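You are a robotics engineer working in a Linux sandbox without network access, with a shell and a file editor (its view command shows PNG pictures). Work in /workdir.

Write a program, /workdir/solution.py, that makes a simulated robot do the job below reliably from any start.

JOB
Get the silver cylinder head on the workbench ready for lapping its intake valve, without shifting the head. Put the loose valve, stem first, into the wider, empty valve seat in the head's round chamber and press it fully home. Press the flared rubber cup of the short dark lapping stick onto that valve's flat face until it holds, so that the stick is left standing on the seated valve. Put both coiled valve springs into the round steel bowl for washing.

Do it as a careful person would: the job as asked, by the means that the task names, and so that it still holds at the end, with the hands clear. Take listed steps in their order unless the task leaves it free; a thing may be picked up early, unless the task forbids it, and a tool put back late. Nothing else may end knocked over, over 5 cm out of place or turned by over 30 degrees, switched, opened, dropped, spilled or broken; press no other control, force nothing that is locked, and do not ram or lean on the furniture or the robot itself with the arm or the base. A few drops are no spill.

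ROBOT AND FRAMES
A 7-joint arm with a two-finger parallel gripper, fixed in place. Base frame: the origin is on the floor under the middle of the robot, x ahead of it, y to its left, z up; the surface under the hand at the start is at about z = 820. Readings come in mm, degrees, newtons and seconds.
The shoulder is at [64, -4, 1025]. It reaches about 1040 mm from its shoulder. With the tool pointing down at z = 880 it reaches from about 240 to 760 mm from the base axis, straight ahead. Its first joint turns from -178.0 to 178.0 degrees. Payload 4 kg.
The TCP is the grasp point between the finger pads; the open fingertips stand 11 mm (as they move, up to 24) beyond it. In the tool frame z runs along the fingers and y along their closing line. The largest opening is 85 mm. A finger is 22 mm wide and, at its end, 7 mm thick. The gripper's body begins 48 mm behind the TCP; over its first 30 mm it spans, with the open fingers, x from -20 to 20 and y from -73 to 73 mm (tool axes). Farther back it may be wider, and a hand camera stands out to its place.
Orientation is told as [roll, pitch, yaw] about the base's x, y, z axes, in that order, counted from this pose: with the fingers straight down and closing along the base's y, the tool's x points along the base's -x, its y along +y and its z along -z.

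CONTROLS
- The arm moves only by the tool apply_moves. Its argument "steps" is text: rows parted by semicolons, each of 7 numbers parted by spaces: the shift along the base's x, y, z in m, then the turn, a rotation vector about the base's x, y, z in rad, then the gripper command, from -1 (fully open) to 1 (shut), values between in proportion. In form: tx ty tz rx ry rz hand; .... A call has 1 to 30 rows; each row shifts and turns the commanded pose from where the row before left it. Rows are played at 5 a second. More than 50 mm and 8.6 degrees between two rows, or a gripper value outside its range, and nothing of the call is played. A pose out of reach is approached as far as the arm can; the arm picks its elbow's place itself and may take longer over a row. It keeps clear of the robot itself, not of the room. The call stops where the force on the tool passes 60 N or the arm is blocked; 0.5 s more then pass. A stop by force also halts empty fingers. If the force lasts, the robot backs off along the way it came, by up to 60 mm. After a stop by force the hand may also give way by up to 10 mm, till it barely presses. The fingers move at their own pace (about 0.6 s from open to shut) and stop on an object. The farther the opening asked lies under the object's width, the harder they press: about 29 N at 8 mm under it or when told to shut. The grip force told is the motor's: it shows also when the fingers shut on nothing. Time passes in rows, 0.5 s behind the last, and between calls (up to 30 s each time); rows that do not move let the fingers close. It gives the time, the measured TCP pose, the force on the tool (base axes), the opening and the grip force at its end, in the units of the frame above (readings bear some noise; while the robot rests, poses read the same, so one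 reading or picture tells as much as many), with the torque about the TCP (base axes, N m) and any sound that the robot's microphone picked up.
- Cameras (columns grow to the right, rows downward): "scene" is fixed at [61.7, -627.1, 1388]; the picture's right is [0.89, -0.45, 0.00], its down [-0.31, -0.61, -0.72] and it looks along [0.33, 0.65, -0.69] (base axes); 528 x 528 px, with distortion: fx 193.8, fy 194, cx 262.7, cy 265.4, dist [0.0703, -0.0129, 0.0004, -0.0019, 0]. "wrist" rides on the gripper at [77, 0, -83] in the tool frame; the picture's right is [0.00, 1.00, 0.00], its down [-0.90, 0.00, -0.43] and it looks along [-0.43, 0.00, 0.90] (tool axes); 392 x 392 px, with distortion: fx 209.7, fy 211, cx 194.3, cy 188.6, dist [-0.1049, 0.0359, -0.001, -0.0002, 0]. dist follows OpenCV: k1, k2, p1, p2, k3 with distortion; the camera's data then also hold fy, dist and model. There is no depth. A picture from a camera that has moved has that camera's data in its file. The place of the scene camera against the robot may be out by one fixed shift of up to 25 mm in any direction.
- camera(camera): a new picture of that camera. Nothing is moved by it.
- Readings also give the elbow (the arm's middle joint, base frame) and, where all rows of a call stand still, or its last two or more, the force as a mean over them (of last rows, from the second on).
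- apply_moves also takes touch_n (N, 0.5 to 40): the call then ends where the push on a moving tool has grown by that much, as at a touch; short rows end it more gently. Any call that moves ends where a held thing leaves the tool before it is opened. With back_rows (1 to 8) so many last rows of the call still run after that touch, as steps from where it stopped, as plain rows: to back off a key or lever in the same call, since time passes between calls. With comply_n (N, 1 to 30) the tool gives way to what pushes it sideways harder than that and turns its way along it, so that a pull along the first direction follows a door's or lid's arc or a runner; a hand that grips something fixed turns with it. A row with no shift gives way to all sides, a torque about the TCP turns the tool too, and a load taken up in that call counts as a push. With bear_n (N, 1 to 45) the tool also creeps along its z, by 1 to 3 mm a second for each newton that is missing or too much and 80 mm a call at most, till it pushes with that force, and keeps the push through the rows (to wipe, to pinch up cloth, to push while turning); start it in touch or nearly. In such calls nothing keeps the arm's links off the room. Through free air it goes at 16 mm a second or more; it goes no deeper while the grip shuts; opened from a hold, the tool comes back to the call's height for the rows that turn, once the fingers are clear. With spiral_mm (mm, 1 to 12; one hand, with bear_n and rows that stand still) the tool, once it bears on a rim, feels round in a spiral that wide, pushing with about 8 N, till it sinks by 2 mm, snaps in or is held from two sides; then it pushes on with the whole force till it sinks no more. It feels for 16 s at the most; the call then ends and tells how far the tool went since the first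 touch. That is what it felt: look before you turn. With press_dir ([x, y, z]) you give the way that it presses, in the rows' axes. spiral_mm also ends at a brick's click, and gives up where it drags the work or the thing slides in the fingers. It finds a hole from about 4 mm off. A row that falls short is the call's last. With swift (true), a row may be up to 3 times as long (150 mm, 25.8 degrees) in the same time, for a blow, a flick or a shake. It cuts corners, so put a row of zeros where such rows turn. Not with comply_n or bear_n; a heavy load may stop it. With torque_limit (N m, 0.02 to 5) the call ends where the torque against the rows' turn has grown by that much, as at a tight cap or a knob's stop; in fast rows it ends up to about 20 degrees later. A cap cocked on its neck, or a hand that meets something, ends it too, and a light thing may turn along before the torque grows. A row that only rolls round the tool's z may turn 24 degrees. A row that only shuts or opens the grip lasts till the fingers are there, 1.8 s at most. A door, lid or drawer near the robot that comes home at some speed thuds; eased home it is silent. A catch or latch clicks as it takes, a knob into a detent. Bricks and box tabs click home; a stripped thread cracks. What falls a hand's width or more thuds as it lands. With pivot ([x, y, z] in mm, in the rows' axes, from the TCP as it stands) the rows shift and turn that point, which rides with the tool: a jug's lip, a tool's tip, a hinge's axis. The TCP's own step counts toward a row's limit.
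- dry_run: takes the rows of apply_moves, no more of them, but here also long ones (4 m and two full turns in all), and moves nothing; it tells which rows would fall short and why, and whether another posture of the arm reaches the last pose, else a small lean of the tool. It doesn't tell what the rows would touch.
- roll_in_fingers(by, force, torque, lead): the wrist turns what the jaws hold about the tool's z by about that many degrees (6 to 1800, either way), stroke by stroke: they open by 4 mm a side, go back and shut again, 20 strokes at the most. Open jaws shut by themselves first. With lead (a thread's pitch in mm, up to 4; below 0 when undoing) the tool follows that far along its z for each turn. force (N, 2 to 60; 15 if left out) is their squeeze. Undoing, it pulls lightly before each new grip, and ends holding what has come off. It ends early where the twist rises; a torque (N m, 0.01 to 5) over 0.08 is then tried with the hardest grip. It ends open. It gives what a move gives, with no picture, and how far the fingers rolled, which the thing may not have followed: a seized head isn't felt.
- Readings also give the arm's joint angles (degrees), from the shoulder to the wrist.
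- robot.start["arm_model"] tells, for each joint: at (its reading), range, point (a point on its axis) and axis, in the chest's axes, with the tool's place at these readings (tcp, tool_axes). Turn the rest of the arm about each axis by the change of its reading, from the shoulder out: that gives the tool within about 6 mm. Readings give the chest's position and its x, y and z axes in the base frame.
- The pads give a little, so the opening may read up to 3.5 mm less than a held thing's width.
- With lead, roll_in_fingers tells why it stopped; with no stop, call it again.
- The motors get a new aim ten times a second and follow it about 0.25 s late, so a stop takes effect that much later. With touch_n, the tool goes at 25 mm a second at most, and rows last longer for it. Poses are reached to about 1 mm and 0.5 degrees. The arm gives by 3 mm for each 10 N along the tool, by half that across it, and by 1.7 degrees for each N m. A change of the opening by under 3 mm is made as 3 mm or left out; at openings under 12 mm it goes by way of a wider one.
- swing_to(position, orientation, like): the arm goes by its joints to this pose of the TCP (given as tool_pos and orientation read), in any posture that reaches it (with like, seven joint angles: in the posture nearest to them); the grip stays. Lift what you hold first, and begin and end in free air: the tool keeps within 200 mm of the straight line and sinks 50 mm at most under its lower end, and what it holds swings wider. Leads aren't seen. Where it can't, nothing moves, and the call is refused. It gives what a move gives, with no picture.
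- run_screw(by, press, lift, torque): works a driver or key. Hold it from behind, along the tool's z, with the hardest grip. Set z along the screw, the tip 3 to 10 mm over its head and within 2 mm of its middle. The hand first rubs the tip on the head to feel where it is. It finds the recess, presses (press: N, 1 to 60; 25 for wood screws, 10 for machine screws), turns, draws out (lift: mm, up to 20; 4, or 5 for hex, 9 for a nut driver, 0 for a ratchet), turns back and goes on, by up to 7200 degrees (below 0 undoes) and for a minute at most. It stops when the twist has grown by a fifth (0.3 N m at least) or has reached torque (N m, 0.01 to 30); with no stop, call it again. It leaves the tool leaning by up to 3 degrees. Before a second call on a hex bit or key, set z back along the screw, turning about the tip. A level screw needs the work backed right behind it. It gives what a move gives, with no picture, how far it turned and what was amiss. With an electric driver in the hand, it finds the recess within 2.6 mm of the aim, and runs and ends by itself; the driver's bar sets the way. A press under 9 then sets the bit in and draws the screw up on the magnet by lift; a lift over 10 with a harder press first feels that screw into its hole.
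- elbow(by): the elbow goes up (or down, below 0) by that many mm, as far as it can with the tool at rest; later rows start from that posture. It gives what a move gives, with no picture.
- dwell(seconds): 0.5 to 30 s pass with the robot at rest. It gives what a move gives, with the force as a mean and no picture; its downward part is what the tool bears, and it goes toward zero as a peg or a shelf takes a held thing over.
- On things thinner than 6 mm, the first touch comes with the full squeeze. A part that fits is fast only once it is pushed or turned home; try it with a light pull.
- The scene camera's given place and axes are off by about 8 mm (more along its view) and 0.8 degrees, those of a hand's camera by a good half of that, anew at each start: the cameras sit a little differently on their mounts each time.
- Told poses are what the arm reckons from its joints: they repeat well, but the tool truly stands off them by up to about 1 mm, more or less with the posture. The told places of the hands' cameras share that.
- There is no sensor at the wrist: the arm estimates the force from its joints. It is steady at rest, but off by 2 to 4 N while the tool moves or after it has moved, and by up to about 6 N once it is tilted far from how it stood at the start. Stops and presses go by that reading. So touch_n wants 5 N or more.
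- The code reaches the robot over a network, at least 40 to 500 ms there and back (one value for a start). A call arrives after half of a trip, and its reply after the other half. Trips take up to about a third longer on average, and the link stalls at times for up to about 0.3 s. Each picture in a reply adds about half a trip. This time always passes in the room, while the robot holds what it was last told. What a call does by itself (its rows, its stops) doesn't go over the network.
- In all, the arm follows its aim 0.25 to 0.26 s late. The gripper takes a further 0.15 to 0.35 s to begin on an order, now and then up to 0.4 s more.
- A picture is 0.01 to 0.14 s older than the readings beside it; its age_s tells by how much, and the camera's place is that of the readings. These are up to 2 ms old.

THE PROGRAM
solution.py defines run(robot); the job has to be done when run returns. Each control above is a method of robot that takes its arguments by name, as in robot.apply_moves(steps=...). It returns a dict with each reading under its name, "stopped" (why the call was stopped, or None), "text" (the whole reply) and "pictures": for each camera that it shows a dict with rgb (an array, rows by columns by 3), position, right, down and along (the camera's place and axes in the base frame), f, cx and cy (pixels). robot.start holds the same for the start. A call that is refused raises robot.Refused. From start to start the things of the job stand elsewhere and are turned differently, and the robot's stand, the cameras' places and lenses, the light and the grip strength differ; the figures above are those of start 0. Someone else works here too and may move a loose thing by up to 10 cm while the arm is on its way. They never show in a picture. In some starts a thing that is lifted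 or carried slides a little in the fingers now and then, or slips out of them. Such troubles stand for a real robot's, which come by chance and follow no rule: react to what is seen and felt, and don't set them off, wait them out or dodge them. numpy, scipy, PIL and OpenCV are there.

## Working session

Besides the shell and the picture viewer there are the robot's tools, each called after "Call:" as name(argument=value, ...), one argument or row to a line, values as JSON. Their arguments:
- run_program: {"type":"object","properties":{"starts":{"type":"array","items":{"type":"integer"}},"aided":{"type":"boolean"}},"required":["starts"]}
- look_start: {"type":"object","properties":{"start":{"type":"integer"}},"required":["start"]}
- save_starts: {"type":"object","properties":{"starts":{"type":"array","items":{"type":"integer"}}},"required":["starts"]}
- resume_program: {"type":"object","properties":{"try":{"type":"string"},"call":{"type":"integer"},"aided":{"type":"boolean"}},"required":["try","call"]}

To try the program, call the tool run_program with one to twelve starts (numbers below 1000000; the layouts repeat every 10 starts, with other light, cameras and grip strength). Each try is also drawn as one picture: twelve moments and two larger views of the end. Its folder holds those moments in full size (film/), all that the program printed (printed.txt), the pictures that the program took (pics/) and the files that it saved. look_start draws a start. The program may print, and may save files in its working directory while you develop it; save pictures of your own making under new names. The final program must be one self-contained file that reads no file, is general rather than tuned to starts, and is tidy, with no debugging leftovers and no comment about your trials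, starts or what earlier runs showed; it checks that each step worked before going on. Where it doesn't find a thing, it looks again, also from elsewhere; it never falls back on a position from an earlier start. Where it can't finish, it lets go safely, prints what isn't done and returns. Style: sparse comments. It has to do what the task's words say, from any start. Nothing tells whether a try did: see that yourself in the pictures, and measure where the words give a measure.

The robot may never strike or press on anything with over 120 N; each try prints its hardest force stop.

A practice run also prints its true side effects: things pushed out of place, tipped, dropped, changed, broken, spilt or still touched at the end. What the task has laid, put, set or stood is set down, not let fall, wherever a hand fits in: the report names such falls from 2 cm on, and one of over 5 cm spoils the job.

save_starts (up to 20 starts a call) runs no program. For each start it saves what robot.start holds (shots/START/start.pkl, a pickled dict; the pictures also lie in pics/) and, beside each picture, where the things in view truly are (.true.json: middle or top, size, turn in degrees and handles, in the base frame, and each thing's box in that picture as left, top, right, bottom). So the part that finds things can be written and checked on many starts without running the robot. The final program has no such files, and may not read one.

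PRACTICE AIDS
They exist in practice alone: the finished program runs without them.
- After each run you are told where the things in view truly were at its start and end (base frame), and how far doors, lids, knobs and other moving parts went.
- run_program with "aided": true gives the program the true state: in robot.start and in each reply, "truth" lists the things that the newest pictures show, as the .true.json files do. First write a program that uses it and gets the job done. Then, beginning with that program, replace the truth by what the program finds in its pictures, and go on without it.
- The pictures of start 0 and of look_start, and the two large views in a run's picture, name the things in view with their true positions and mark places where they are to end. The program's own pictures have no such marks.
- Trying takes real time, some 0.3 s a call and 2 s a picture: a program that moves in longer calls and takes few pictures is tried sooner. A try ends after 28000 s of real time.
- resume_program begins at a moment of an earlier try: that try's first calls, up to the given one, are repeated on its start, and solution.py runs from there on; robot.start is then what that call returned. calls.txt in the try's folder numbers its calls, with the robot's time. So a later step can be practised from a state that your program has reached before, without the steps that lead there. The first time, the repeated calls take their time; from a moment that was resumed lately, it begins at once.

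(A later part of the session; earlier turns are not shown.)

View /workdir/tmp/a.png

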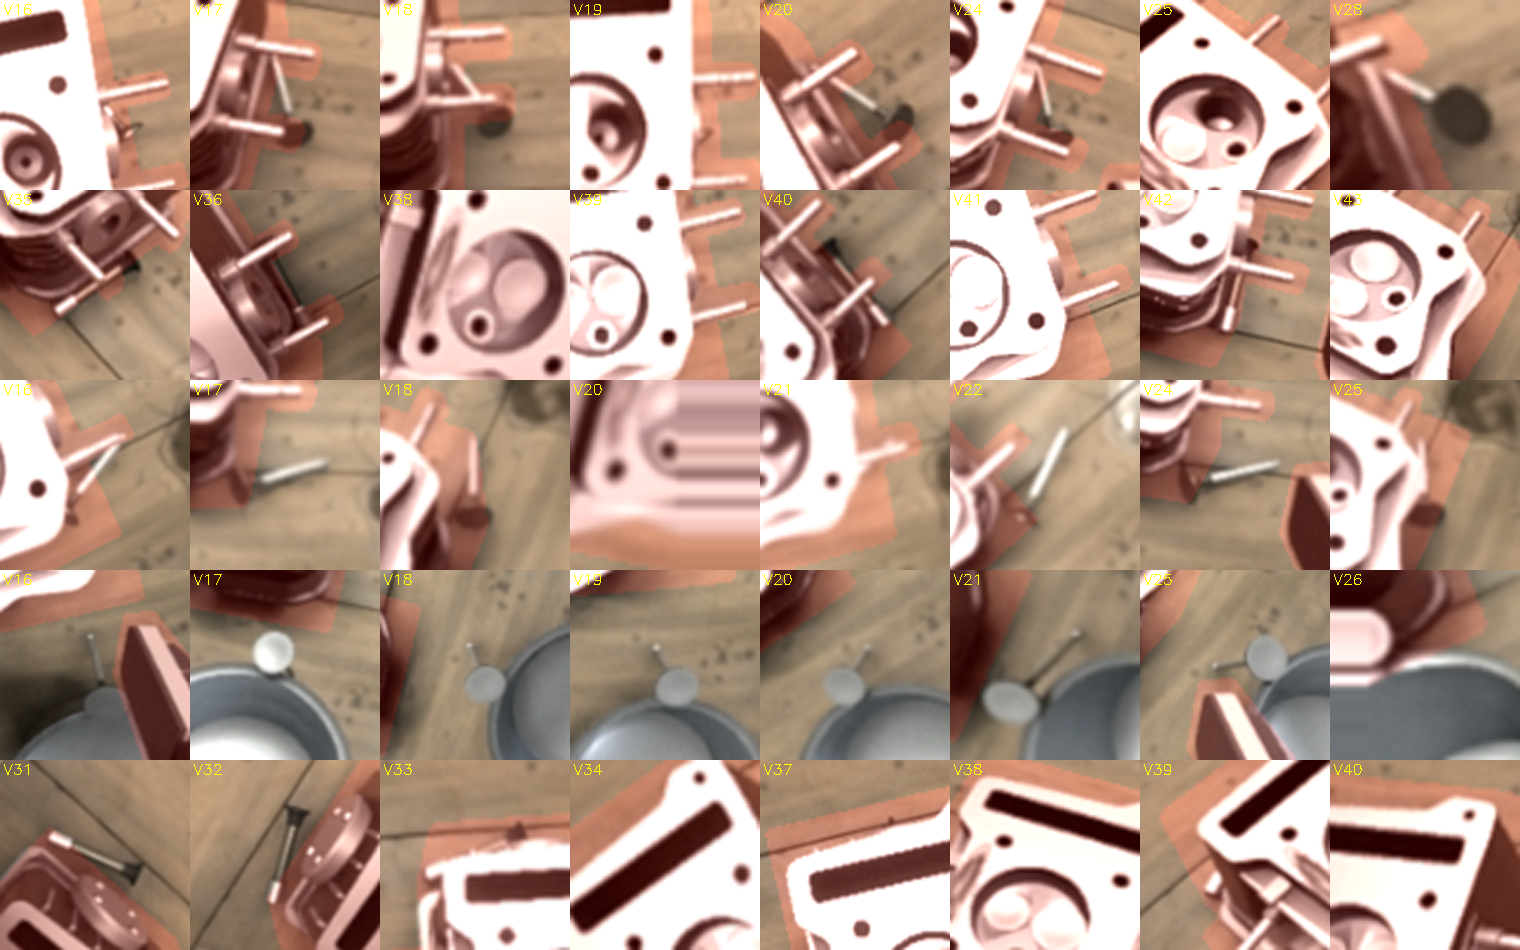

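```bash
cd /workdir; ls dev; cat dev/build.sh; cat dev/p1_geometry.py; cat dev/p2_vision.py
```

```text
base.py
build.sh
cands.py
collect.py
cover.py
crop.py
cropset.py
cview.py
data.py
dbg.py
digest.py
edit.py
ex1.py
ex2.py
ex3.py
ex4.py
ex5.py
ex6.py
ex7.py
force.py
groups.py
held2.py
helds.py
logview.py
near.py
off.py
off2.py
off3.py
ondrop.py
p1_geometry.py
p2_vision.py
p3_motion.py
p4_job.py
sheet.py
show.py
story.py
tags.py
trace.py
v0.py
v0_old.py
zoom.py
#!/bin/sh
cd /workdir; cat dev/p1_geometry.py dev/p2_vision.py dev/p3_motion.py dev/p4_job.py "$@" > solution.py; python3 -c "import ast;ast.parse(open('solution.py').read())"; python3 -m pyflakes solution.py 2>/dev/null | head; wc -l solution.py
"""Seats the intake valve, sticks the lapping stick onto it and puts both valve springs into the bowl.

Lengths are in mm and angles in degrees, in the robot's base frame unless said otherwise.
"""
import contextlib
import copy
import functools
import itertools
from collections import namedtuple

import cv2
import numpy as np
from scipy import fft, ndimage, optimize
from scipy.spatial.transform import Rotation as Rot

X, Y, Z = np.eye(3)
DOWN = np.diag([-1.0, 1.0, -1.0])
SHOULDER = np.array([64.0, -4.0, 1025.0])
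BENCH_Z = 820.0
LOW, HIGH = 60.0, 205.0  # travelling heights over the bench: among the parts, and over cans and bottles
STILL = np.zeros(6)


class Stuck(Exception):
    """A step cannot be done."""


class Dropped(Exception):
    """The held part has left the fingers."""

    def __init__(self, kind):
        super().__init__(f"the {kind} slipped out of the fingers")
        self.kind = kind


# ---------------------------------------------------------------- geometry

def unit(v):
    v = np.asarray(v, float)
    return v / np.maximum(np.linalg.norm(v, axis=-1, keepdims=True), 1e-9)


def apart(a, b):
    """Distance in plan."""
    return float(np.hypot(a[0] - b[0], a[1] - b[1]))


def wrap(angle):
    return (angle + 180) % 360 - 180


def turn(axis, angle):
    return cv2.Rodrigues(unit(axis) * np.radians(angle))[0]


def heading(yaw, pitch=0.0):
    a, b = np.broadcast_arrays(np.radians(yaw), np.radians(pitch))
    return np.stack([np.cos(a) * np.cos(b), np.sin(a) * np.cos(b), np.sin(b)], -1)


def bearing(v):
    return float(np.degrees(np.arctan2(v[1], v[0])))


def tool_axes(yaw, lean=0.0):
    """Fingers down and turned by yaw; a lean below 0 swings the fingertips toward the camera's side."""
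    return turn(Z, yaw) @ turn(Y, -lean) @ DOWN


def yaw_of(R):
    return bearing(R[:, 1]) - 90


def easy_yaw(p):
    """The yaw that leaves the wrist in the middle of its range, with the camera on the far side."""
    return bearing(p - SHOULDER) + 180


def within_reach(p, R):
    """The pose itself, or else drawn toward the robot till the wrist gets there."""
    wrist = p - 305 * R[:, 2] - SHOULDER
    excess = np.hypot(*wrist[:2]) - np.sqrt(max(725 ** 2 - wrist[2] ** 2, 0))
    return p - max(excess, 0) * unit(wrist * [1, 1, 0]), R


def reachable(p, R):
    return apart(within_reach(p, R)[0], p) < 4


def transit(p0, R0, p1, R1):
    """Poses from one pose to another that do not wind up the wrist: it never circles the forearm's line."""
    y0, y1 = yaw_of(R0), yaw_of(R1)
    spin0, spin1 = wrap(y0 - easy_yaw(p0)), wrap(y1 - easy_yaw(p1))
    swing = spin1 - spin0 + wrap(easy_yaw(p1) - easy_yaw(p0))
    start, end = turn(Z, -y0) @ R0, turn(Z, -y1) @ R1
    tilt = Rot.from_matrix(end @ start.T).as_rotvec()
    bow = max(-25 - np.degrees(np.arcsin((start + end)[0, 2] / 2)), 0) * (spin0 * spin1 < -100)
    count = int(min(24, max(apart(p0, p1) / 30, (abs(swing) + bow) / 14, np.degrees(np.linalg.norm(tilt)) / 14))) + 2
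    return [(p0 + t * (p1 - p0),
             turn(Z, y0 + t * swing) @ turn(Y, -bow * np.sin(np.pi * t)) @ cv2.Rodrigues(t * tilt)[0] @ start)
            for t in np.linspace(0, 1, count)]


def cheapest(rated):
    return [option for _, option in sorted(rated, key=lambda pair: pair[0])]


def corners(x, y, z):
    return np.array(list(itertools.product(x, y, z)), float)


def to_base(pose, q):
    """Points of a level frame at pose = (x, y, z, yaw), in the base frame."""
    return pose[:3] + np.asarray(q, float) @ turn(Z, pose[3]).T


def to_local(pose, P):
    return np.asfortranarray((P - pose[:3]) @ turn(Z, pose[3]))


def box_distance(q, low, high):
    d = np.maximum(np.subtract(low, q), q - high)
    return np.linalg.norm(np.maximum(d, 0), axis=-1) + np.minimum(d.max(-1), 0)


def line_distance(q, a, b):
    q, ab = q - a, np.subtract(b, a)
    return np.linalg.norm(q - np.clip(q @ ab / (ab @ ab), 0, 1)[..., None] * ab, axis=-1)


# ---------------------------------------------------------------- shapes

def ring(x, y, r, sign, step=2.0):
    """Edge points (x, y, nx, ny, sign) on a circle; sign 1 is brighter outside, -1 inside, 0 either."""
    n = heading(np.linspace(0, 360, max(12, int(2 * np.pi * r / step)), endpoint=False) + 0.1)[:, :2]
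    return np.c_[(x, y) + r * n, n, np.full(len(n), sign)]


def side(a, b, sign, step=2.0):
    """Edge points on a line; outside is to the right of the way from a to b."""
    a, b = np.array(a, float), np.array(b, float)
    p = np.linspace(a, b, max(2, int(np.linalg.norm(b - a) / step)))
    d = unit(b - a)
    return np.c_[p, np.tile([d[1], -d[0], sign], (len(p), 1))]


def rounded_box(a, b, r, sign):
    arcs = ring(0, 0, r, sign, 3.0)
    arcs[:, :2] += np.sign(arcs[:, :2]) * [a - r, b - r]
    return np.vstack([arcs] + [side((k * a, k * (r - b)), (k * a, k * (b - r)), sign, 3.0) for k in (1, -1)]
                     + [side((k * (a - r), k * b), (k * (r - a), k * b), sign, 3.0) for k in (1, -1)])


class Body:
    """A turned part. Its profile lists (distance from the top end, radius, edge sign from there on)."""

    def __init__(self, profile, face=None):
        self.s, self.r, signs = np.array(profile, float).T
        self.length, self.face = self.s[-1], face
        points = np.c_[self.s, self.r]
        normals = np.r_[[[-1, 0]], unit(np.diff(points, axis=0))[:, ::-1] * [-1, 1], [[1, 0]]]
        sides, rims = [], []
        for i, (p, before, n) in enumerate(zip(points, normals, normals[1:])):
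            if before[0] * n[1] - before[1] * n[0] < -0.3:
                angles = np.linspace(0, 2 * np.pi, int(max(12, 4 * p[1])), endpoint=False) + 0.05
                rims += [(*p, *unit(before + n), signs[i], a) for a in angles]
            if n[1] > 0.2:
                count = int(max(1, np.linalg.norm(points[i + 1] - p) / 1.5))
                sides += [(*(p + (points[i + 1] - p) * (k + 0.5) / count), *n, signs[i], hand)
                          for k in range(count) for hand in (-1, 1)]
        self.sides, self.rims = np.array(sides), np.array(rims)
        self.stations = np.linspace(0, self.length, 12)

    def radius(self, s):
        return np.interp(s, self.s, self.r)

    def rings(self, top, axis, stations):
        around = heading(np.arange(0, 360, 30))[:, :2] @ np.linalg.svd(axis[None])[2][1:]
        return top + stations[:, None, None] * axis + self.radius(stations)[:, None, None] * around

    def points(self, top, axis):
        return self.rings(top, axis, self.stations).reshape(-1, 3)

    def distance(self, top, axis, P):
        along = (P - top) @ axis
        out = np.linalg.norm(P - top - along[:, None] * axis, axis=1)
        return np.hypot(along[:, None] - self.stations, np.maximum(out[:, None] - self.radius(self.stations), 0)).min(1)

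    def outline(self, top, axis, view):
        """Pixels, normals and edge signs of the outline; the sign is nan where it is hidden."""
        eye = view.pose()[0]
        level = (eye - top) @ axis
        away = top + level * axis - eye
        s, r, ns, nr, sign, _ = np.r_[self.sides, self.rims].T
        k = len(self.sides)
        sin = (-ns[:k] * (s[:k] - level) / nr[:k] - r[:k]) / max(np.linalg.norm(away), 1e-3)
        keep = np.r_[np.abs(sin) < 0.95, np.ones(len(self.rims), bool)]
        sin = np.clip(sin, -1, 1)
        cos = np.r_[self.sides[:, 5] * np.sqrt(1 - sin ** 2), np.cos(self.rims[:, 5])]
        out = np.outer(cos, np.cross(axis, unit(away))) + np.outer(np.r_[sin, np.sin(self.rims[:, 5])], unit(away))
        P = top + s[:, None] * axis + r[:, None] * out
        ray = unit(P - eye)
        N = ns[:, None] * axis + nr[:, None] * out
        across = unit(np.cross(np.cross(axis, out[k:]), ray[k:]))
        N[k:] = across * np.sign((across * N[k:]).sum(1))[:, None]
        t = np.r_[-np.geomspace(0.6, 70, 20), np.geomspace(0.6, 70, 20)]
        q = (P + 0.2 * N - top)[:, None] + t[:, None] * ray[:, None]
        along = q @ axis
        keep &= ((q * q).sum(2) - along ** 2 >= np.interp(along, self.s, self.r, 0, 0) ** 2 - 1e-6).all(1)
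        if self.face is not None and level < -5:
            rim = s == self.s[0]
            N[rim] *= np.sign((N * out).sum(1))[rim, None]
            keep, sign = keep | rim, np.where(rim, self.face, sign)
        uv = view.project(P)
        return uv, unit(view.project(P + 0.3 * N) - uv), np.where(keep, sign, np.nan)

    def silhouette(self, top, axis, view):
        rims = view.project(self.rings(top, axis, self.s))
        mask = np.zeros(view.gray.shape, np.uint8)
        for pair in zip(rims, rims[1:]):
            cv2.fillConvexPoly(mask, cv2.convexHull(np.int32(8 * np.vstack(pair))), 255, cv2.LINE_AA, 3)
        return mask / 255

    def footprint(self):
        """The outline from above when it lies along x, centred."""
        s, r, ns, nr, sign, hand = self.sides.T
        ends = [side((0, self.r[0] - 1), (0, 1 - self.r[0]), sign[0], 1.5),
                side((self.length, 1 - self.r[-1]), (self.length, self.r[-1] - 1), sign[-1], 1.5)]
        return np.vstack([np.c_[s, r * hand, ns, nr * hand, sign]] + ends) - [self.length / 2, 0, 0, 0, 0]


# The head's frame lies on its top face, with x toward the chain slot.
HEAD = np.vstack([ring(29.28, -32.58, 4.18, 1), ring(-29.52, -32.66, 4.16, 1), ring(31.19, 27.22, 4.16, 1),
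                  ring(-32.62, 27.13, 4.57, 1), ring(74.11, -39.49, 2.75, 1), ring(-3.71, 0.28, 26.98, 1),
                  side((62.69, -38), (62.56, 42), 1), side((47.57, 42), (47.7, -38), 1),
                  side((51.5, -41.96), (59, -41.96), 1), side((59, 46.66), (51.5, 46.66), 1),
                  side((74.17, -14), (70.73, 48), -1), side((62, 56.48), (44, 56.48), -1),
                  side((81.88, -46), (83.13, -32), -1)])
HEAD_HEIGHT = 90.0
HEAD_BOXES = [((-64, -57, -90), (86, 60, 0)), ((-31, 60, -62), (29, 85, -19)), ((-19, -62, -46), (18, -50, -9)),
              ((-29, -91, -32), (-20, -50, -23)), ((19, -91, -32), (28, -50, -23))]
GUIDE = np.array([-0.58, -13.13, -32.0])
SEAT = np.array([-0.58, -13.13, -8.5])
EXHAUST = np.array([-0.5, 13.0, -8.5])
BARE_PATCH = np.array([36.0, -3.0, 0.0])


def depth_in_head(q):
    """How deep points of the head's frame lie in the metal under its top face, between chamber and chain slot."""
    x, y, z = q.T
    return np.maximum(np.min([-z, np.hypot(x + 3.7, y - 0.3) - 27, 47 - x, x + 40, 40 - np.abs(y)], 0), 0)


BOWL_RIM, BOWL_FLOOR, BOWL_HEIGHT = ring(0, 0, 72.5, -1, 3.0), ring(0, 0, 55.5, -1, 3.0), 59.0
TRAY, TRAY_HEIGHT = np.r_[rounded_box(119.8, 79.8, 31, -1), rounded_box(109.5, 69.5, 21, 1)], 44.0

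TULIP = [(0, 12.4, 1), (1.2, 12.4, 1), (3.2, 10.3, 1), (4.2, 7.5, 1), (5.5, 5, 1), (7.5, 3.6, 1), (10, 3, 1), (13, 2.5, 1)]
STEM = [(61.8, 2.5, 1), (63, 2, 1), (64.2, 2, 1), (65.2, 2.5, 1), (67.1, 2.5, 1), (67.8, 1.9, 1)]
SOCKET = [(1.2, 5.8, 1), (15.3, 5.8, 1), (15.4, 3.7, 1)]
CUP = [(54.9, 3.7, 1), (55, 4.7, 1), (62.5, 5.9, 1), (64, 7.2, 1), (65.2, 8.9, 1), (66, 8.9, 1)]
SPRING = Body([(0, 9.7, 1), (36, 9.7, 1)])
HELD_BODIES = {"valve": Body(TULIP + STEM, face=0), "stick": Body(SOCKET + CUP, face=0), "spring": SPRING}
WIDTHS = {"valve": 25.0, "stick": 12.0, "spring": 20.5}

# How a part can rest: its looks then, the height of its top end, its pitch, where along it to grip,
# and the score that shadows and other things can reach.
Rest = namedtuple("Rest", "kind body rise pitch grip doubt")
RESTS = [Rest("valve", Body(TULIP + [(18.4, 2.5, 1), (18.5, 1.9, -1), (68, 1.8, -1)]), 12.4, -8.4, 0.7, 0.42),
         Rest("valve", Body([(0, 2.4, 0)] + [(68 - s, r, 1) for s, r, _ in TULIP[::-1]], face=-1), 68, -90, None, 0.5),
         Rest("stick", Body(SOCKET + CUP, face=-1), 66, -90, 10, 0.42),
         Rest("stick", Body([(1.2, 3.4, -1), (15.3, 3.4, -1), (15.4, 1.9, 0), (54.9, 1.9, 1)] + CUP[1:]), 5.8, 2.7, 8.3, 0.46),
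         Rest("spring", SPRING, 36, -90, 10, 0.48),
         Rest("spring", SPRING, 10.3, 0, 18, 0.58)]


def fingertip(gap):
    return float(np.interp(gap, [0, 25, 45, 65, 85], [23.8, 23.6, 21.7, 17.8, 11.3]))


def finger_parts(gap):
    """Convex parts of both fingers, in the tool frame."""
    g, t = gap / 2, fingertip(gap)
    base = corners((-15, 15), (g, g + 25), (t - 59, t - 40))
    parts = [np.r_[corners((-11, 11), (g, g + 7.5), (t,)), corners((-11, 11), (g, g + 13), (t - 40,))], base,
             np.r_[base, corners((-19, 19), (8, 60 + gap / 6.5), (-95, -65))]]
    return parts + [p * [1, -1, 1] for p in parts]


@functools.lru_cache(None)
def hand_points(gap):
    """Points all over the hand, its camera and the wrist, in the tool frame."""
    wrist = np.vstack([44 * heading(np.arange(0, 360, 45)) + z * Z for z in (-100, -350)])
    parts = finger_parts(gap) + [wrist, corners((30, 98), (-18, 18), (-117, -85)),
                                 corners((-53, -30), (-18, 18), (-115, -82)), corners((0, 75), (-45, 45), (-180, -145))]
    points = np.vstack(parts + [np.linspace(a, b, 2 + int(np.linalg.norm(a - b) / 5))
                                for part in parts for a, b in itertools.combinations(part, 2)])
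    cell = np.select([points[:, 2:] > -18, points[:, 2:] > -125], [4.0, 11.0], 30.0)
    return points[np.unique(np.c_[np.round(points / cell), cell], axis=0, return_index=True)[1]]


# ---------------------------------------------------------------- vision

class View:
    """A picture of the hand camera at the tool pose p, R."""

    def __init__(self, pic, p, R, gap, camera):
        self.p, self.R, self.camera = p, R, camera
        self.f = np.array([pic["f"], pic.get("fy", pic["f"])])
        self.c = np.array([pic["cx"], pic["cy"]])
        self.dist = np.array(pic.get("dist", np.zeros(5)), float)
        self.rgb = cv2.GaussianBlur(np.asarray(pic["rgb"], np.float32), (0, 0), 0.6)
        self.gray = self.rgb.mean(2)
        self.tone, self.open = np.log(self.gray + 10), np.ones_like(self.gray)
        for part in finger_parts(gap) + [corners((-20, 20), (-38, 38), (-95, -57))]:
            self.hide(p + part @ R.T)

    def with_gray(self, gray):
        view = copy.copy(self)
        view.gray, view.tone = gray, np.log(gray + 10)
        return view

    def blue(self):
        """A copy in which rust and oil do not shine."""
        return self.with_gray(self.rgb[..., 2])

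    def steel(self):
        """A copy in which bare steel is light and wood is dark."""
        rgb = cv2.GaussianBlur(self.rgb, (0, 0), 0.7) + 10
< truncated lines 374-400 >
....., :2] / np.maximum(q[..., 2:], 5.0)
        k1, k2, p1, p2, k3 = self.dist
        x, y = np.clip(n[..., 0], -1.3, 1.3), np.clip(n[..., 1], -1.3, 1.3)
        r = np.minimum(x * x + y * y, 2.2)
        skew = np.stack([2 * p1 * x * y + p2 * (r + 2 * x * x), p1 * (r + 2 * y * y) + 2 * p2 * x * y], -1)
        return (n * (1 + r * (k1 + r * (k2 + r * k3)))[..., None] + skew) * self.f + self.c

    def middle(self, z):
        """Where the middle of the picture's open part lies at height z."""
        eye, axes = self.pose()
        ray = axes @ [0, -0.1, 1]
        return eye + ray * (z - eye[2]) / min(ray[2], -0.2)

    def scale(self, P):
        return self.f[0] / np.linalg.norm(P - self.pose()[0])

    def read(self, image, uv, outside="nearest"):
        return ndimage.map_coordinates(image, [uv[..., 1], uv[..., 0]], order=1, mode=outside)

    def shade(self, P):
        return self.read(self.gray, self.project(P))

    def shows(self, uv):
        return self.read(self.open, uv, "constant") > 0.99

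    def tint(self, uv):
        """The colour at these pixels, without its brightness."""
        colour = np.log(np.stack([self.read(self.rgb[..., k], uv) for k in range(3)], -1) + 10)
        return colour - colour.mean(-1, keepdims=True)

    def edges(self, uv, normal, sign, reach):
        """For each outline point: how far along its normal the nearest edge lies, and how clear it is."""
        t = np.arange(-reach - 1, reach + 1.01, 0.5)
        g = self.read(self.gray, uv[:, None] + t[:, None] * normal[:, None])
        slope, t, rows = g[:, 2:] - g[:, :-2], t[1:-1], np.arange(len(uv))
        slope = np.where(sign[:, None] == 0, np.abs(slope), slope * sign[:, None])
        i = 1 + np.argmax((slope * np.exp(-0.5 * (t / reach) ** 2))[:, 1:-1], 1)
        for _ in range(2):
            i = np.clip(i + np.argmax([slope[rows, i + k] for k in (-1, 0, 1)], 0) - 1, 1, len(t) - 2)
        a, b, c = (slope[rows, i + k] for k in (-1, 0, 1))
        offset = t[i] + 0.25 * np.clip((a - c) / np.minimum(a - 2 * b + c, -1e-6), -2, 2)
        return offset, np.clip(6 * b / (g[rows, i + 1] + 25) - 0.2, 0, 1) * (b >= np.maximum(a, c))


class Camera:
    """The hand camera's mount: as given at the start, plus a fitted shift and turn."""

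    def __init__(self, pic, p, R):
        axes = np.array([pic["right"], pic["down"], pic["along"]], float).T
        self.place, self.axes = R.T @ (pic["position"] - p), Rot.from_matrix(R.T @ axes).as_matrix()
        self.fix = np.zeros(6)

    def mount(self):
        return self.place + self.axes @ self.fix[:3], self.axes @ cv2.Rodrigues(np.radians(self.fix[3:]))[0]


def fit_edges(outline, x, sigma, views, reaches):
    """Adjusts x till outline(x, view) lies on the pictures' edges; also gives the share of it that does."""
    x = np.array(x, float)
    start, sigma = x.copy(), np.array(sigma, float)
    for reach in reaches:
        H, g = np.diag(sigma ** -2.0), (start - x) / sigma ** 2
        found = visible = 0.0
        for view in views:
            uv, normal, sign = outline(x, view)
            offset, clear = view.edges(uv, normal, np.nan_to_num(sign), reach)
            seen = view.shows(uv) & view.shows(uv + offset[:, None] * normal) & ~np.isnan(sign)
            if seen.any():
                J = np.stack([((outline(x + d, view)[0] - uv) * normal).sum(1) / 0.02 for d in 0.02 * np.eye(len(x))], 1)
                w = seen * clear / (1 + (offset / (0.3 * reach)) ** 2) ** 2
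                H += J.T @ (J * w[:, None])
                g += J.T @ (w * offset)
                found += (seen * clear * np.exp(-offset ** 2)).sum()
                visible += seen.sum()
        x += np.linalg.solve(H, g)
    return x, found / max(visible, 40)


def contrast(view, uv, normal, sign, scale):
    """How well light and dark match an outline, how plain it is around and how sharp; None if it is hidden."""
    uv, normal, sign = (a[np.abs(sign) == 1] for a in (uv, normal, sign))
    weight = 1 / (np.linalg.norm(uv[:, None] - uv, axis=2) < 1.5).sum(1)
    step = normal * max(1.3, 1.2 * scale)
    seen = view.shows(uv + step) & view.shows(uv - step)
    if weight @ seen <= 0.6 * weight.sum():
        return None
    uv, normal, sign, weight, step = (a[seen] for a in (uv, normal, sign, weight, step))
    good = np.tanh(sign * (view.read(view.tone, uv + step) - view.read(view.tone, uv - step)) / 0.25)
    parts = [np.average(good[sign == k], weights=weight[sign == k]) for k in np.unique(sign)]
    around = view.read(view.tone, uv + 3 * step)
    offset, clear = view.edges(uv, normal, sign, 2)
    plain = np.average(np.exp(-((around - np.median(around)) / 0.4) ** 2), weights=weight)
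    return 0.5 * (np.mean(parts) + min(parts)), plain, np.average(clear * np.exp(-offset ** 2), weights=weight)


def flat_outline(shape, pose, view):
    """Pixels, normals and edge signs of a level shape at pose = (x, y, z, yaw)."""
    axes = turn(Z, pose[3])[:, :2]
    P = pose[:3] + shape[:, :2] @ axes.T
    uv = view.project(P)
    along = unit(view.project(P + (shape[:, [3, 2]] * [-0.5, 0.5]) @ axes.T) - uv)
    return uv, along[:, ::-1] * [-1, 1], shape[:, 4]


def fit_flat(shape, pose, sigma, views, reaches=(4, 3, 2, 2)):
    return fit_edges(lambda x, view: flat_outline(shape, x, view), pose, sigma, views, reaches)


def find_flat(shape, z, view, yaws, cell, count, near=None):
    """The best few (score, pose) of a level shape at height z, by matching the directions of its edges."""
    mid, size = (view.middle(z), 480) if near is None else (near, 240)
    steps = (np.arange(size) - size // 2) * cell
    grid = np.stack(np.broadcast_arrays(mid[0] + steps[None], mid[1] + steps[:, None], z), -1)
    uv = view.project(grid)
    gy, gx = np.gradient(cv2.GaussianBlur(view.read(view.tone, uv), (0, 0), 0.9))
    spectrum = fft.fft2(((gx + 1j * gy) / (np.hypot(gx, gy) + 0.04) * view.shows(uv)).astype(np.complex64))
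    best, angle = np.zeros((size, size), np.float32), np.zeros((size, size))
    for yaw in yaws:
        spin = np.exp(1j * np.radians(yaw))
        p = np.round((shape[:, 0] + 1j * shape[:, 1]) * spin / cell)
        kernel = np.zeros((size, size), np.complex64)
        np.add.at(kernel, (p.imag.astype(int), p.real.astype(int)), (shape[:, 2] + 1j * shape[:, 3]) * spin * shape[:, 4])
        score = fft.ifft2(spectrum * np.conj(fft.fft2(kernel))).real / len(shape)
        angle[score > best] = yaw
        best = np.maximum(best, score)
    i, j = np.nonzero((best == cv2.dilate(best, np.ones((11, 11)))) & (best > 0.1))
    return [(float(best[i[k], j[k]]), np.r_[grid[i[k], j[k]], angle[i[k], j[k]]])
            for k in np.argsort(-best[i, j])[:count]]


def head_in(view, z, yaws, near=None):
    """The head's pose in one picture, and the share of its outline that matches."""
    fits = [fit_flat(HEAD, pose, (10, 10, 15, 5), [view]) for _, pose in find_flat(HEAD, z, view, yaws, 2.0, 2, near)]
    return max(fits, key=lambda fit: fit[1], default=(None, 0))


class Part:
    """A small part at rest on a floor; x holds the place of its middle and the bearing of its axis."""

    def __init__(self, rest, x, floor):
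        self.rest, self.x, self.floor = rest, np.array(x, float), floor
        self.kind, self.body, self.standing = rest.kind, rest.body, rest.pitch == -90
        self.score = 0.0

    def pose(self, x=None):
        x = self.x if x is None else x
        axis = heading(x[2], self.rest.pitch)
        return np.r_[x[:2] - axis[:2] * self.body.length / 2, self.floor + self.rest.rise], axis

    def at(self, s):
        top, axis = self.pose()
        return top + s * axis

    @property
    def middle(self):
        return self.at(self.body.length / 2)

    def points(self):
        return self.body.points(*self.pose())

    def rate(self, views):
        """Scores it in the views that show it, above 0 if it is beyond doubt; a single view counts for less."""
        marks = [contrast(v, *self.body.outline(*self.pose(), v), v.scale(self.middle)) for v in views]
        marks = [match * (0.2 + 0.3 * plain) + 0.5 * sharp for match, plain, sharp in filter(None, marks)]
        self.score = sum(marks) / (len(marks) + 0.3 * (len(marks) < min(2, len(views))) + 1e-9) - self.rest.doubt
        return self.score

    def newness(self, changes):
        """How much of its shape has changed, in views of what has changed; a single view counts for less."""
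        masks = [(self.body.silhouette(*self.pose(), view), view) for view in changes]
        shares = [np.average(view.gray, weights=mask) for mask, view in masks if (mask * view.open).sum() > 0.5 * mask.sum()]
        return sum(shares) / max(len(shares), 1.6)

    def fit(self, views, reaches=(3, 2, 2)):
        self.x = fit_edges(lambda x, v: self.body.outline(*self.pose(x), v), self.x, (4, 4, 8), views, reaches)[0]
        return self.rate(views)


def rough_poses(rest, view, floor, near):
    body = rest.body
    if rest.pitch == -90:
        ends = [(ring(0, 0, body.r[0], body.face or 1, 1.5), rest.rise), (ring(0, 0, body.r[-1], 1, 1.5), 1)]
        return [pose for shape, z in ends for _, pose in find_flat(shape, floor + z, view, [0], 1.5, 12, near)]
    z = floor + rest.rise + np.sin(np.radians(rest.pitch)) * body.length / 2
    return [pose for _, pose in find_flat(body.footprint(), z, view, range(0, 360, 5), 1.5, 8, near)]


def perched(kind, views, head):
    """The part of a kind that has turned up on the head, in whatever pose, from views of what has changed."""
    body = HELD_BODIES[kind]
    costs = [(0.42 - view.gray) * view.open / view.scale(head[:3]) ** 2 / len(views) for view in views]

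    def misfit(x):
        axis = heading(x[3], x[4])
        top = x[:3] - axis * body.length / 2
        sunk = depth_in_head(to_local(head, body.points(top, axis))).max()
        return 25 * sunk + sum((cost * body.silhouette(top, axis, view)).sum() for cost, view in zip(costs, views))

    def change(P):
        return sum(view.shade(P) for view in views)

    spots, fits = to_base(head, corners(range(-66, 88, 3), range(-60, 62, 3), range(-6, 37, 3))), []
    spots, simplex = spots[np.argsort(-change(spots))[:2000]], np.diag([3, 3, 5, 8, 10], -1)[:, :5]
    for pitch in (0, -20, -45, -85):
        starts = []
        for yaw in range(0, 360, 10):
            line = np.outer(np.linspace(-0.48, 0.48, 9) * body.length, heading(yaw, pitch))
            starts.append(np.r_[spots[change(spots[:, None] + line).sum(1).argmax()], yaw, pitch])
        fits += [optimize.minimize(misfit, x, method="Nelder-Mead", options={"initial_simplex": x + simplex, "maxfev": 200})
                 for x in sorted(starts, key=misfit)[:2] if misfit(x) < 0]
    for x in cheapest((fit.fun, fit.x) for fit in fits if fit.fun < -100 and fit.x[2] > head[2] - 12 and fit.x[4] < 30):
        pitch = x[4] if x[4] > -75 else -90
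        rest = min((r for r in RESTS if r.kind == kind and r.grip), key=lambda r: abs(r.pitch - pitch))
        rise = x[2] - heading(0, pitch)[2] * body.length / 2 - head[2]
        return [Part(rest._replace(body=body, pitch=pitch, rise=rise - 1), x[[0, 1, 3]], head[2] + 1)]
    return []


# A way to hold a part: where along it, its width there, the tool's axes,
# and whether that serves the job or only to move the part elsewhere.
Hold = namedtuple("Hold", "s width R serves")


def holds(part):
    """Yields (cost, hold) for the ways to hold a part as it rests."""
    grip, width, yaw = part.rest.grip, WIDTHS[part.kind], part.x[2]
    if grip is None:
        return
    if part.standing:
        for spin, lean in itertools.product(range(-150, 151, 15), (0, -12, -20, -27, -35)):
            yield abs(lean + 12) / 5, Hold(grip, width, tool_axes(easy_yaw(part.middle) + spin, lean), True)
    elif part.kind == "spring":
        for flip, lean in itertools.product((0, 90, 180, 270), (0, -12, 12, -25, 25)):
            span = part.body.length if flip % 180 else width
            yield flip % 180 / 9 + abs(lean) / 5, Hold(grip, span, tool_axes(yaw + flip, lean), True)
    else:
        for lean in (-17, -22, -27, -33, -40):
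            if 38 < 90 + part.rest.pitch + lean < 73:  # only at such angles can it be set upright into the head
                yield abs(lean + 27) / 2, Hold(grip, width, tool_axes(yaw + 180, lean), True)
        for s, flip, lean, roll in itertools.product((grip, 30, 43), (0, 180), (0, -12, 12, -25, 25, -40, 40), (0, -12, 12)):
            span = width if s == grip else 2 * HELD_BODIES[part.kind].radius(s)
            cost = 40 + 12 * (s != grip) - flip / 20 + abs(lean) / 3 + abs(roll)
            yield cost, Hold(s, span, turn(heading(yaw), roll) @ tool_axes(yaw + flip, lean), False)


class Held:
    """A part in the fingers; x holds its top end in the tool frame, its pivot about y and its skew."""

    def __init__(self, part, hold, p, R):
        axis = R.T @ part.pose()[1]
        top = R.T @ (part.at(hold.s) - p) * [1, 0, 1] - hold.s * axis
        self.part, self.body, self.serves = part, HELD_BODIES[part.kind], hold.serves
        self.x = np.r_[top, bearing(axis[[2, 0]]), np.degrees(np.arcsin(np.clip(axis[1], -1, 1)))]
        self.grip_pivot, self.grip_tilt = self.x[3], turn(Z, -yaw_of(R)) @ R

    def pose(self, x=None):
        x = self.x if x is None else x
        return x[:3], heading(x[3], x[4])[[1, 2, 0]]

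    @property
    def end(self):
        top, axis = self.pose()
        return top + self.body.length * axis

    def points(self):
        return self.body.points(*self.pose())

    def upright(self, yaw):
        """Tool axes that point the part straight down."""
        return turn(Z, yaw) @ turn(X, -self.x[4]) @ turn(Y, -self.x[3]) @ DOWN

    def measure(self, views):
        """Fits the pose to pictures with different backgrounds, of which the brightest is kept."""
        view = views[0].with_gray(np.max([v.gray for v in views], 0))

        def outline(x, view):
            top, axis = self.pose(x)
            uv, normal, sign = self.body.outline(view.p + view.R @ top, view.R @ axis, view)
            return uv - x[5] * normal, normal, sign  # glare makes dark things look thinner

        trials = []
        for pivot in (0, -5, 5, -10, 10, -16, 16, -24, 24):
            start = np.r_[self.x + [0, 0, 0, pivot, 0], 0.3]
            x, share = fit_edges(outline, start, (2, 0.7, 2, 5, 3, 0.3), [view], (6, 4, 3, 2, 2))
            uv, normal, sign = outline(x, view)
            end = view.project(view.p + view.R @ (x[:3] + self.body.length * self.pose(x)[1]))
            near_end = np.linalg.norm(uv - end, axis=1) < 2 * self.body.r[-1] + 3
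            match, plain, _ = contrast(view, uv, normal, np.where(near_end, sign, np.nan), 1.5) or (0, 0, 0)
            trials.append((share + 0.5 * match * plain - 0.002 * abs(x[3] - self.x[3]), x[:5]))
        score, x = max(trials, key=lambda t: t[0])
        if score > 0.5:
            self.x = x
        return score > 0.5
```

```bash
cd /workdir; cat dev/p3_motion.py
```

```text
# ---------------------------------------------------------------- motion

class Bench:
    """What is known of the things that the hand has to keep clear of."""

    def __init__(self, scene_camera):
        self.z, self.scene_camera = BENCH_Z, np.array(scene_camera, float)
        self.head = self.bowl = self.tray = None
        self.parts = []

    def note(self, kind, parts, around, radius):
        """Replaces what was known of such parts around a place."""
        self.parts = [p for p in self.parts if p.kind != kind or apart(p.middle, around) > radius] + parts

    def in_bowl(self, place):
        return self.bowl is not None and apart(place, self.bowl) < 62

    def outside_tray(self, P):
        return box_distance(to_local(self.tray, P)[..., :2], (-89, -49), (89, 49)) - 31

    def floor_at(self, place):
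        in_tray = self.tray is not None and self.outside_tray(np.r_[place[:2], self.z]) < -10
        return self.z + (4 if self.in_bowl(place) else 2 if in_tray else 0)

    def outside_head(self, P):
        q = to_local(self.head, P)
        return np.min([box_distance(q, *box) for box in HEAD_BOXES], 0)

    def beside_known(self, P):
        """Which points of the bench lie under or beside the head, the bowl or the tray."""
        beside = self.outside_head(P) < 40
        if self.bowl is not None:
            beside |= np.hypot(*(P - self.bowl[:3]).T[:2]) < 100
        if self.tray is not None:
            beside |= self.outside_tray(P) < 25
        return beside

    def clearance(self, P, but=None):
        """The least distance of the points from all that stands on the bench, as far as it is under 65."""
        gaps = [np.linalg.norm(P - self.scene_camera, axis=1) - 120]
        P = P[P[:, 2] < self.z + HEAD_HEIGHT + 65]
        low, high = P.min(0, initial=1e4), P.max(0, initial=-1e4)

        def near(place, size):
            return place is not None and box_distance(place[:3], low, high) < size + 65

        if near(self.head, 140):
            gaps.append(self.outside_head(P))
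        if near(self.bowl, 90):
            out = np.hypot(*(P - self.bowl[:3]).T[:2])
            gaps.append(line_distance(np.c_[out, P[:, 2] - self.z], (59, 4), (69, BOWL_HEIGHT - 3)) - 4)
        if near(self.tray, 150):
            gaps.append(line_distance(np.c_[self.outside_tray(P), P[:, 2] - self.z], (-17, 2), (-5, TRAY_HEIGHT - 3)) - 4)
        gaps += [part.body.distance(*part.pose(), P) for part in self.parts if part is not but and near(part.middle, 40)]
        return float(min(gap.min(initial=65) for gap in gaps))


class Arm:
    """Moves the hand, keeps its readings and notices when a held part is lost."""

    def __init__(self, robot, bench):
        self.robot, self.bench, self.held, self.opening = robot, bench, None, 85.0
        self.take(robot.start)
        self.camera = Camera(robot.start["pictures"]["wrist"], self.p, self.R)

    def take(self, reply):
        self.p = np.array(reply["tool_pos"], float)
        self.R = Rot.from_euler("xyz", reply["orientation"], degrees=True).as_matrix() @ DOWN
        self.gap, self.stopped, self.text = reply["finger_gap"], reply["stopped"], reply["text"]
        self.joints, self.elbow = np.array(reply["joint angles"], float), reply["elbow"]
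        if self.held and (self.gap < 2.5 or "left the tool" in self.text):
            kind, self.held = self.held.part.kind, None
            raise Dropped(kind)

    def rows(self, path, step, angle=8.0):
        rows, p0, R0 = [], self.p, self.R
        for p, R in path:
            w = Rot.from_matrix(R @ R0.T).as_rotvec()
            n = int(max(np.linalg.norm(p - p0) / step, np.degrees(np.linalg.norm(w)) / angle)) + 1
            rows += [np.r_[(p - p0) / 1000, w] / n] * n
            p0, R0 = p, R
        return rows

    def steps(self, rows):
        return ";".join(" ".join(f"{v:.6f}" for v in (*row, 1 - self.opening / 42.5)) for row in rows)

    def play(self, rows, **options):
        for i in range(0, len(rows), 30):
            self.take(self.robot.apply_moves(steps=self.steps(rows[i:i + 30]), **options))
            if self.stopped:
                break

    def follow(self, path, step=45.0):
        self.play(self.rows(path, min(step, 30) if self.held else step) + [STILL] * 2)
        if self.stopped or np.linalg.norm(self.p - path[-1][0]) > 25:
            raise Stuck("the arm did not get where it was sent")

    def shift(self, by, step=20.0):
        self.follow([(self.p + by, self.R)], step)

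    def settle(self, p, R, tolerance=0.4):
        for _ in range(3):
            self.follow([(p, R)], 15)
            if np.linalg.norm(self.p - p) < tolerance:
                break

    def feel(self, p, R, force, step):
        """Moves toward p till the hand touches something; tells whether it did."""
        self.play(self.rows([(p, R)], step), touch_n=force)
        return bool(self.stopped)

    def sink(self, depth):
        """Goes down in short steps, gentler than a stop by force; tells whether it got all the way."""
        aim, count = self.p[2], int(np.ceil(depth / 2.1))
        for _ in range(count):
            aim -= depth / count
            self.play([np.r_[0, 0, -depth / count / 1000, 0, 0, 0], STILL])
            if self.stopped or self.p[2] > aim + 1.1:
                return False
        return True

    def press(self, force):
        self.play([STILL] * 6, bear_n=force, press_dir=[0, 0, -1])

    def grip(self, opening):
        self.held, self.opening = None, opening
        self.play([STILL] * 4)

    def cramped(self):
        return np.abs(self.joints[::2]).max() > 145 or self.joints[5] < -25 or self.elbow[2] < SHOULDER[2] + 50

    def unwind(self):
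        """Rises and takes up a posture high over the bench that leaves every joint room."""
        top, roll = self.bench.z + 290, self.joints[6]
        heights = np.arange(self.p[2] + 25, top - 30, 25)
        turns = np.linspace(0, np.clip(roll, -150, 150) - roll, len(heights) + 1)[1:]
        self.play(self.rows([within_reach(np.r_[self.p[:2], z], turn(Z, a) @ self.R) for z, a in zip(heights, turns)], 30))
        if self.p[2] < top - 90:
            return
        for angle in (np.clip(bearing(self.p - SHOULDER), -40, 40), 0.0):
            p = np.r_[SHOULDER[:2], top] + 460 * heading(angle)
            orientation = Rot.from_matrix(tool_axes(angle + 180, -18) @ DOWN.T).as_euler("xyz", degrees=True)
            with contextlib.suppress(self.robot.Refused):
                self.take(self.robot.swing_to(position=p.tolist(), orientation=orientation.tolist(),
                                              like=[float(angle), 30, 0, 80, 0, 70, 0]))
                return

    def points(self, p, R, opening=None):
        """Points of the hand and of what it holds, at a pose."""
        if opening is None and self.held:
            return p + np.r_[hand_points(round(self.gap)), self.held.points()] @ R.T
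        return p + hand_points(round(self.opening if opening is None else opening)) @ R.T

    def fits(self, p, R, opening, but=None):
        return reachable(p, R) and self.bench.clearance(self.points(p, R, opening), but) > 2

    def route(self, p, R):
        """The lowest way to a pose that stays well over everything."""
        least = self.bench.z + (LOW if self.held or apart(p, self.p) < 130 else HIGH)
        for height in least + np.arange(0, 300, 20):
            path = transit(np.r_[self.p[:2], max(self.p[2], height)], self.R, np.r_[p[:2], max(p[2], height)], R)
            path = [within_reach(*pose) for pose in path]
            swept = (self.points(*pose) for pose in path)
            if all(P[:, 2].min() > least and self.bench.clearance(P) > 16 for P in swept):
                return path + [(p, R)]
        return None

    def plan(self, options):
        """The route to the first option that the arm can follow, and that option: a list of poses."""
        if self.cramped():
            self.unwind()
        near = (o for o in options if all(reachable(*pose) for pose in o))
        for poses in itertools.islice(near, 20):
            path = self.route(*poses[0])
            if path:
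                reply = self.robot.dry_run(steps=self.steps(self.rows(path + poses[1:], 1000, 180)))
                if "would fall short" not in reply["text"]:
                    return path, poses
        return None, None

    def take_route(self, path):
        """Follows a route, feeling its way down where things may stand; tells whether it got to the end."""
        self.follow(path[:-1])
        p, R = path[-1]
        blocked = p[2] < min(self.p[2], self.bench.z + HIGH) - 35 and self.feel(p, R, 12, 15)
        self.follow([path[-2 if blocked else -1]])
        return not blocked

    def travel(self, options):
        """Goes to the first pose of the first possible option and returns that option."""
        path, poses = self.plan(options)
        if path is None or not self.take_route(path):
            raise Stuck("no clear way there")
        return poses

    def visit(self, p, R, room=16):
        """Goes to a pose if it leaves that much room and can be reached; tells whether it did."""
        path = self.bench.clearance(self.points(p, R)) > room and self.plan([[(p, R)]])[0]
        return bool(path) and self.take_route(path)

    def view(self):
        return View(self.robot.camera(camera="wrist")["pictures"]["wrist"], self.p, self.R, self.gap, self.camera)

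    def aim(self, target, height, spin, lean):
        """The pose at a height over the bench from which the camera sees the target, above the fingers in its picture."""
        R, (place, axes) = tool_axes(easy_yaw(target) + spin, lean), self.camera.mount()
        ray, beside = R @ axes @ [0, -0.35 if self.held else -0.1, 1], target - R @ place
        return beside + ray * (self.bench.z + height - beside[2]) / ray[2], R

    def look(self, target, stands, count):
        """Pictures of a place from the first few possible stands: (height, spin, lean)."""
        if not self.held:
            self.opening = 85.0
        return list(itertools.islice((self.view() for stand in stands if self.visit(*self.aim(target, *stand))), count))
```

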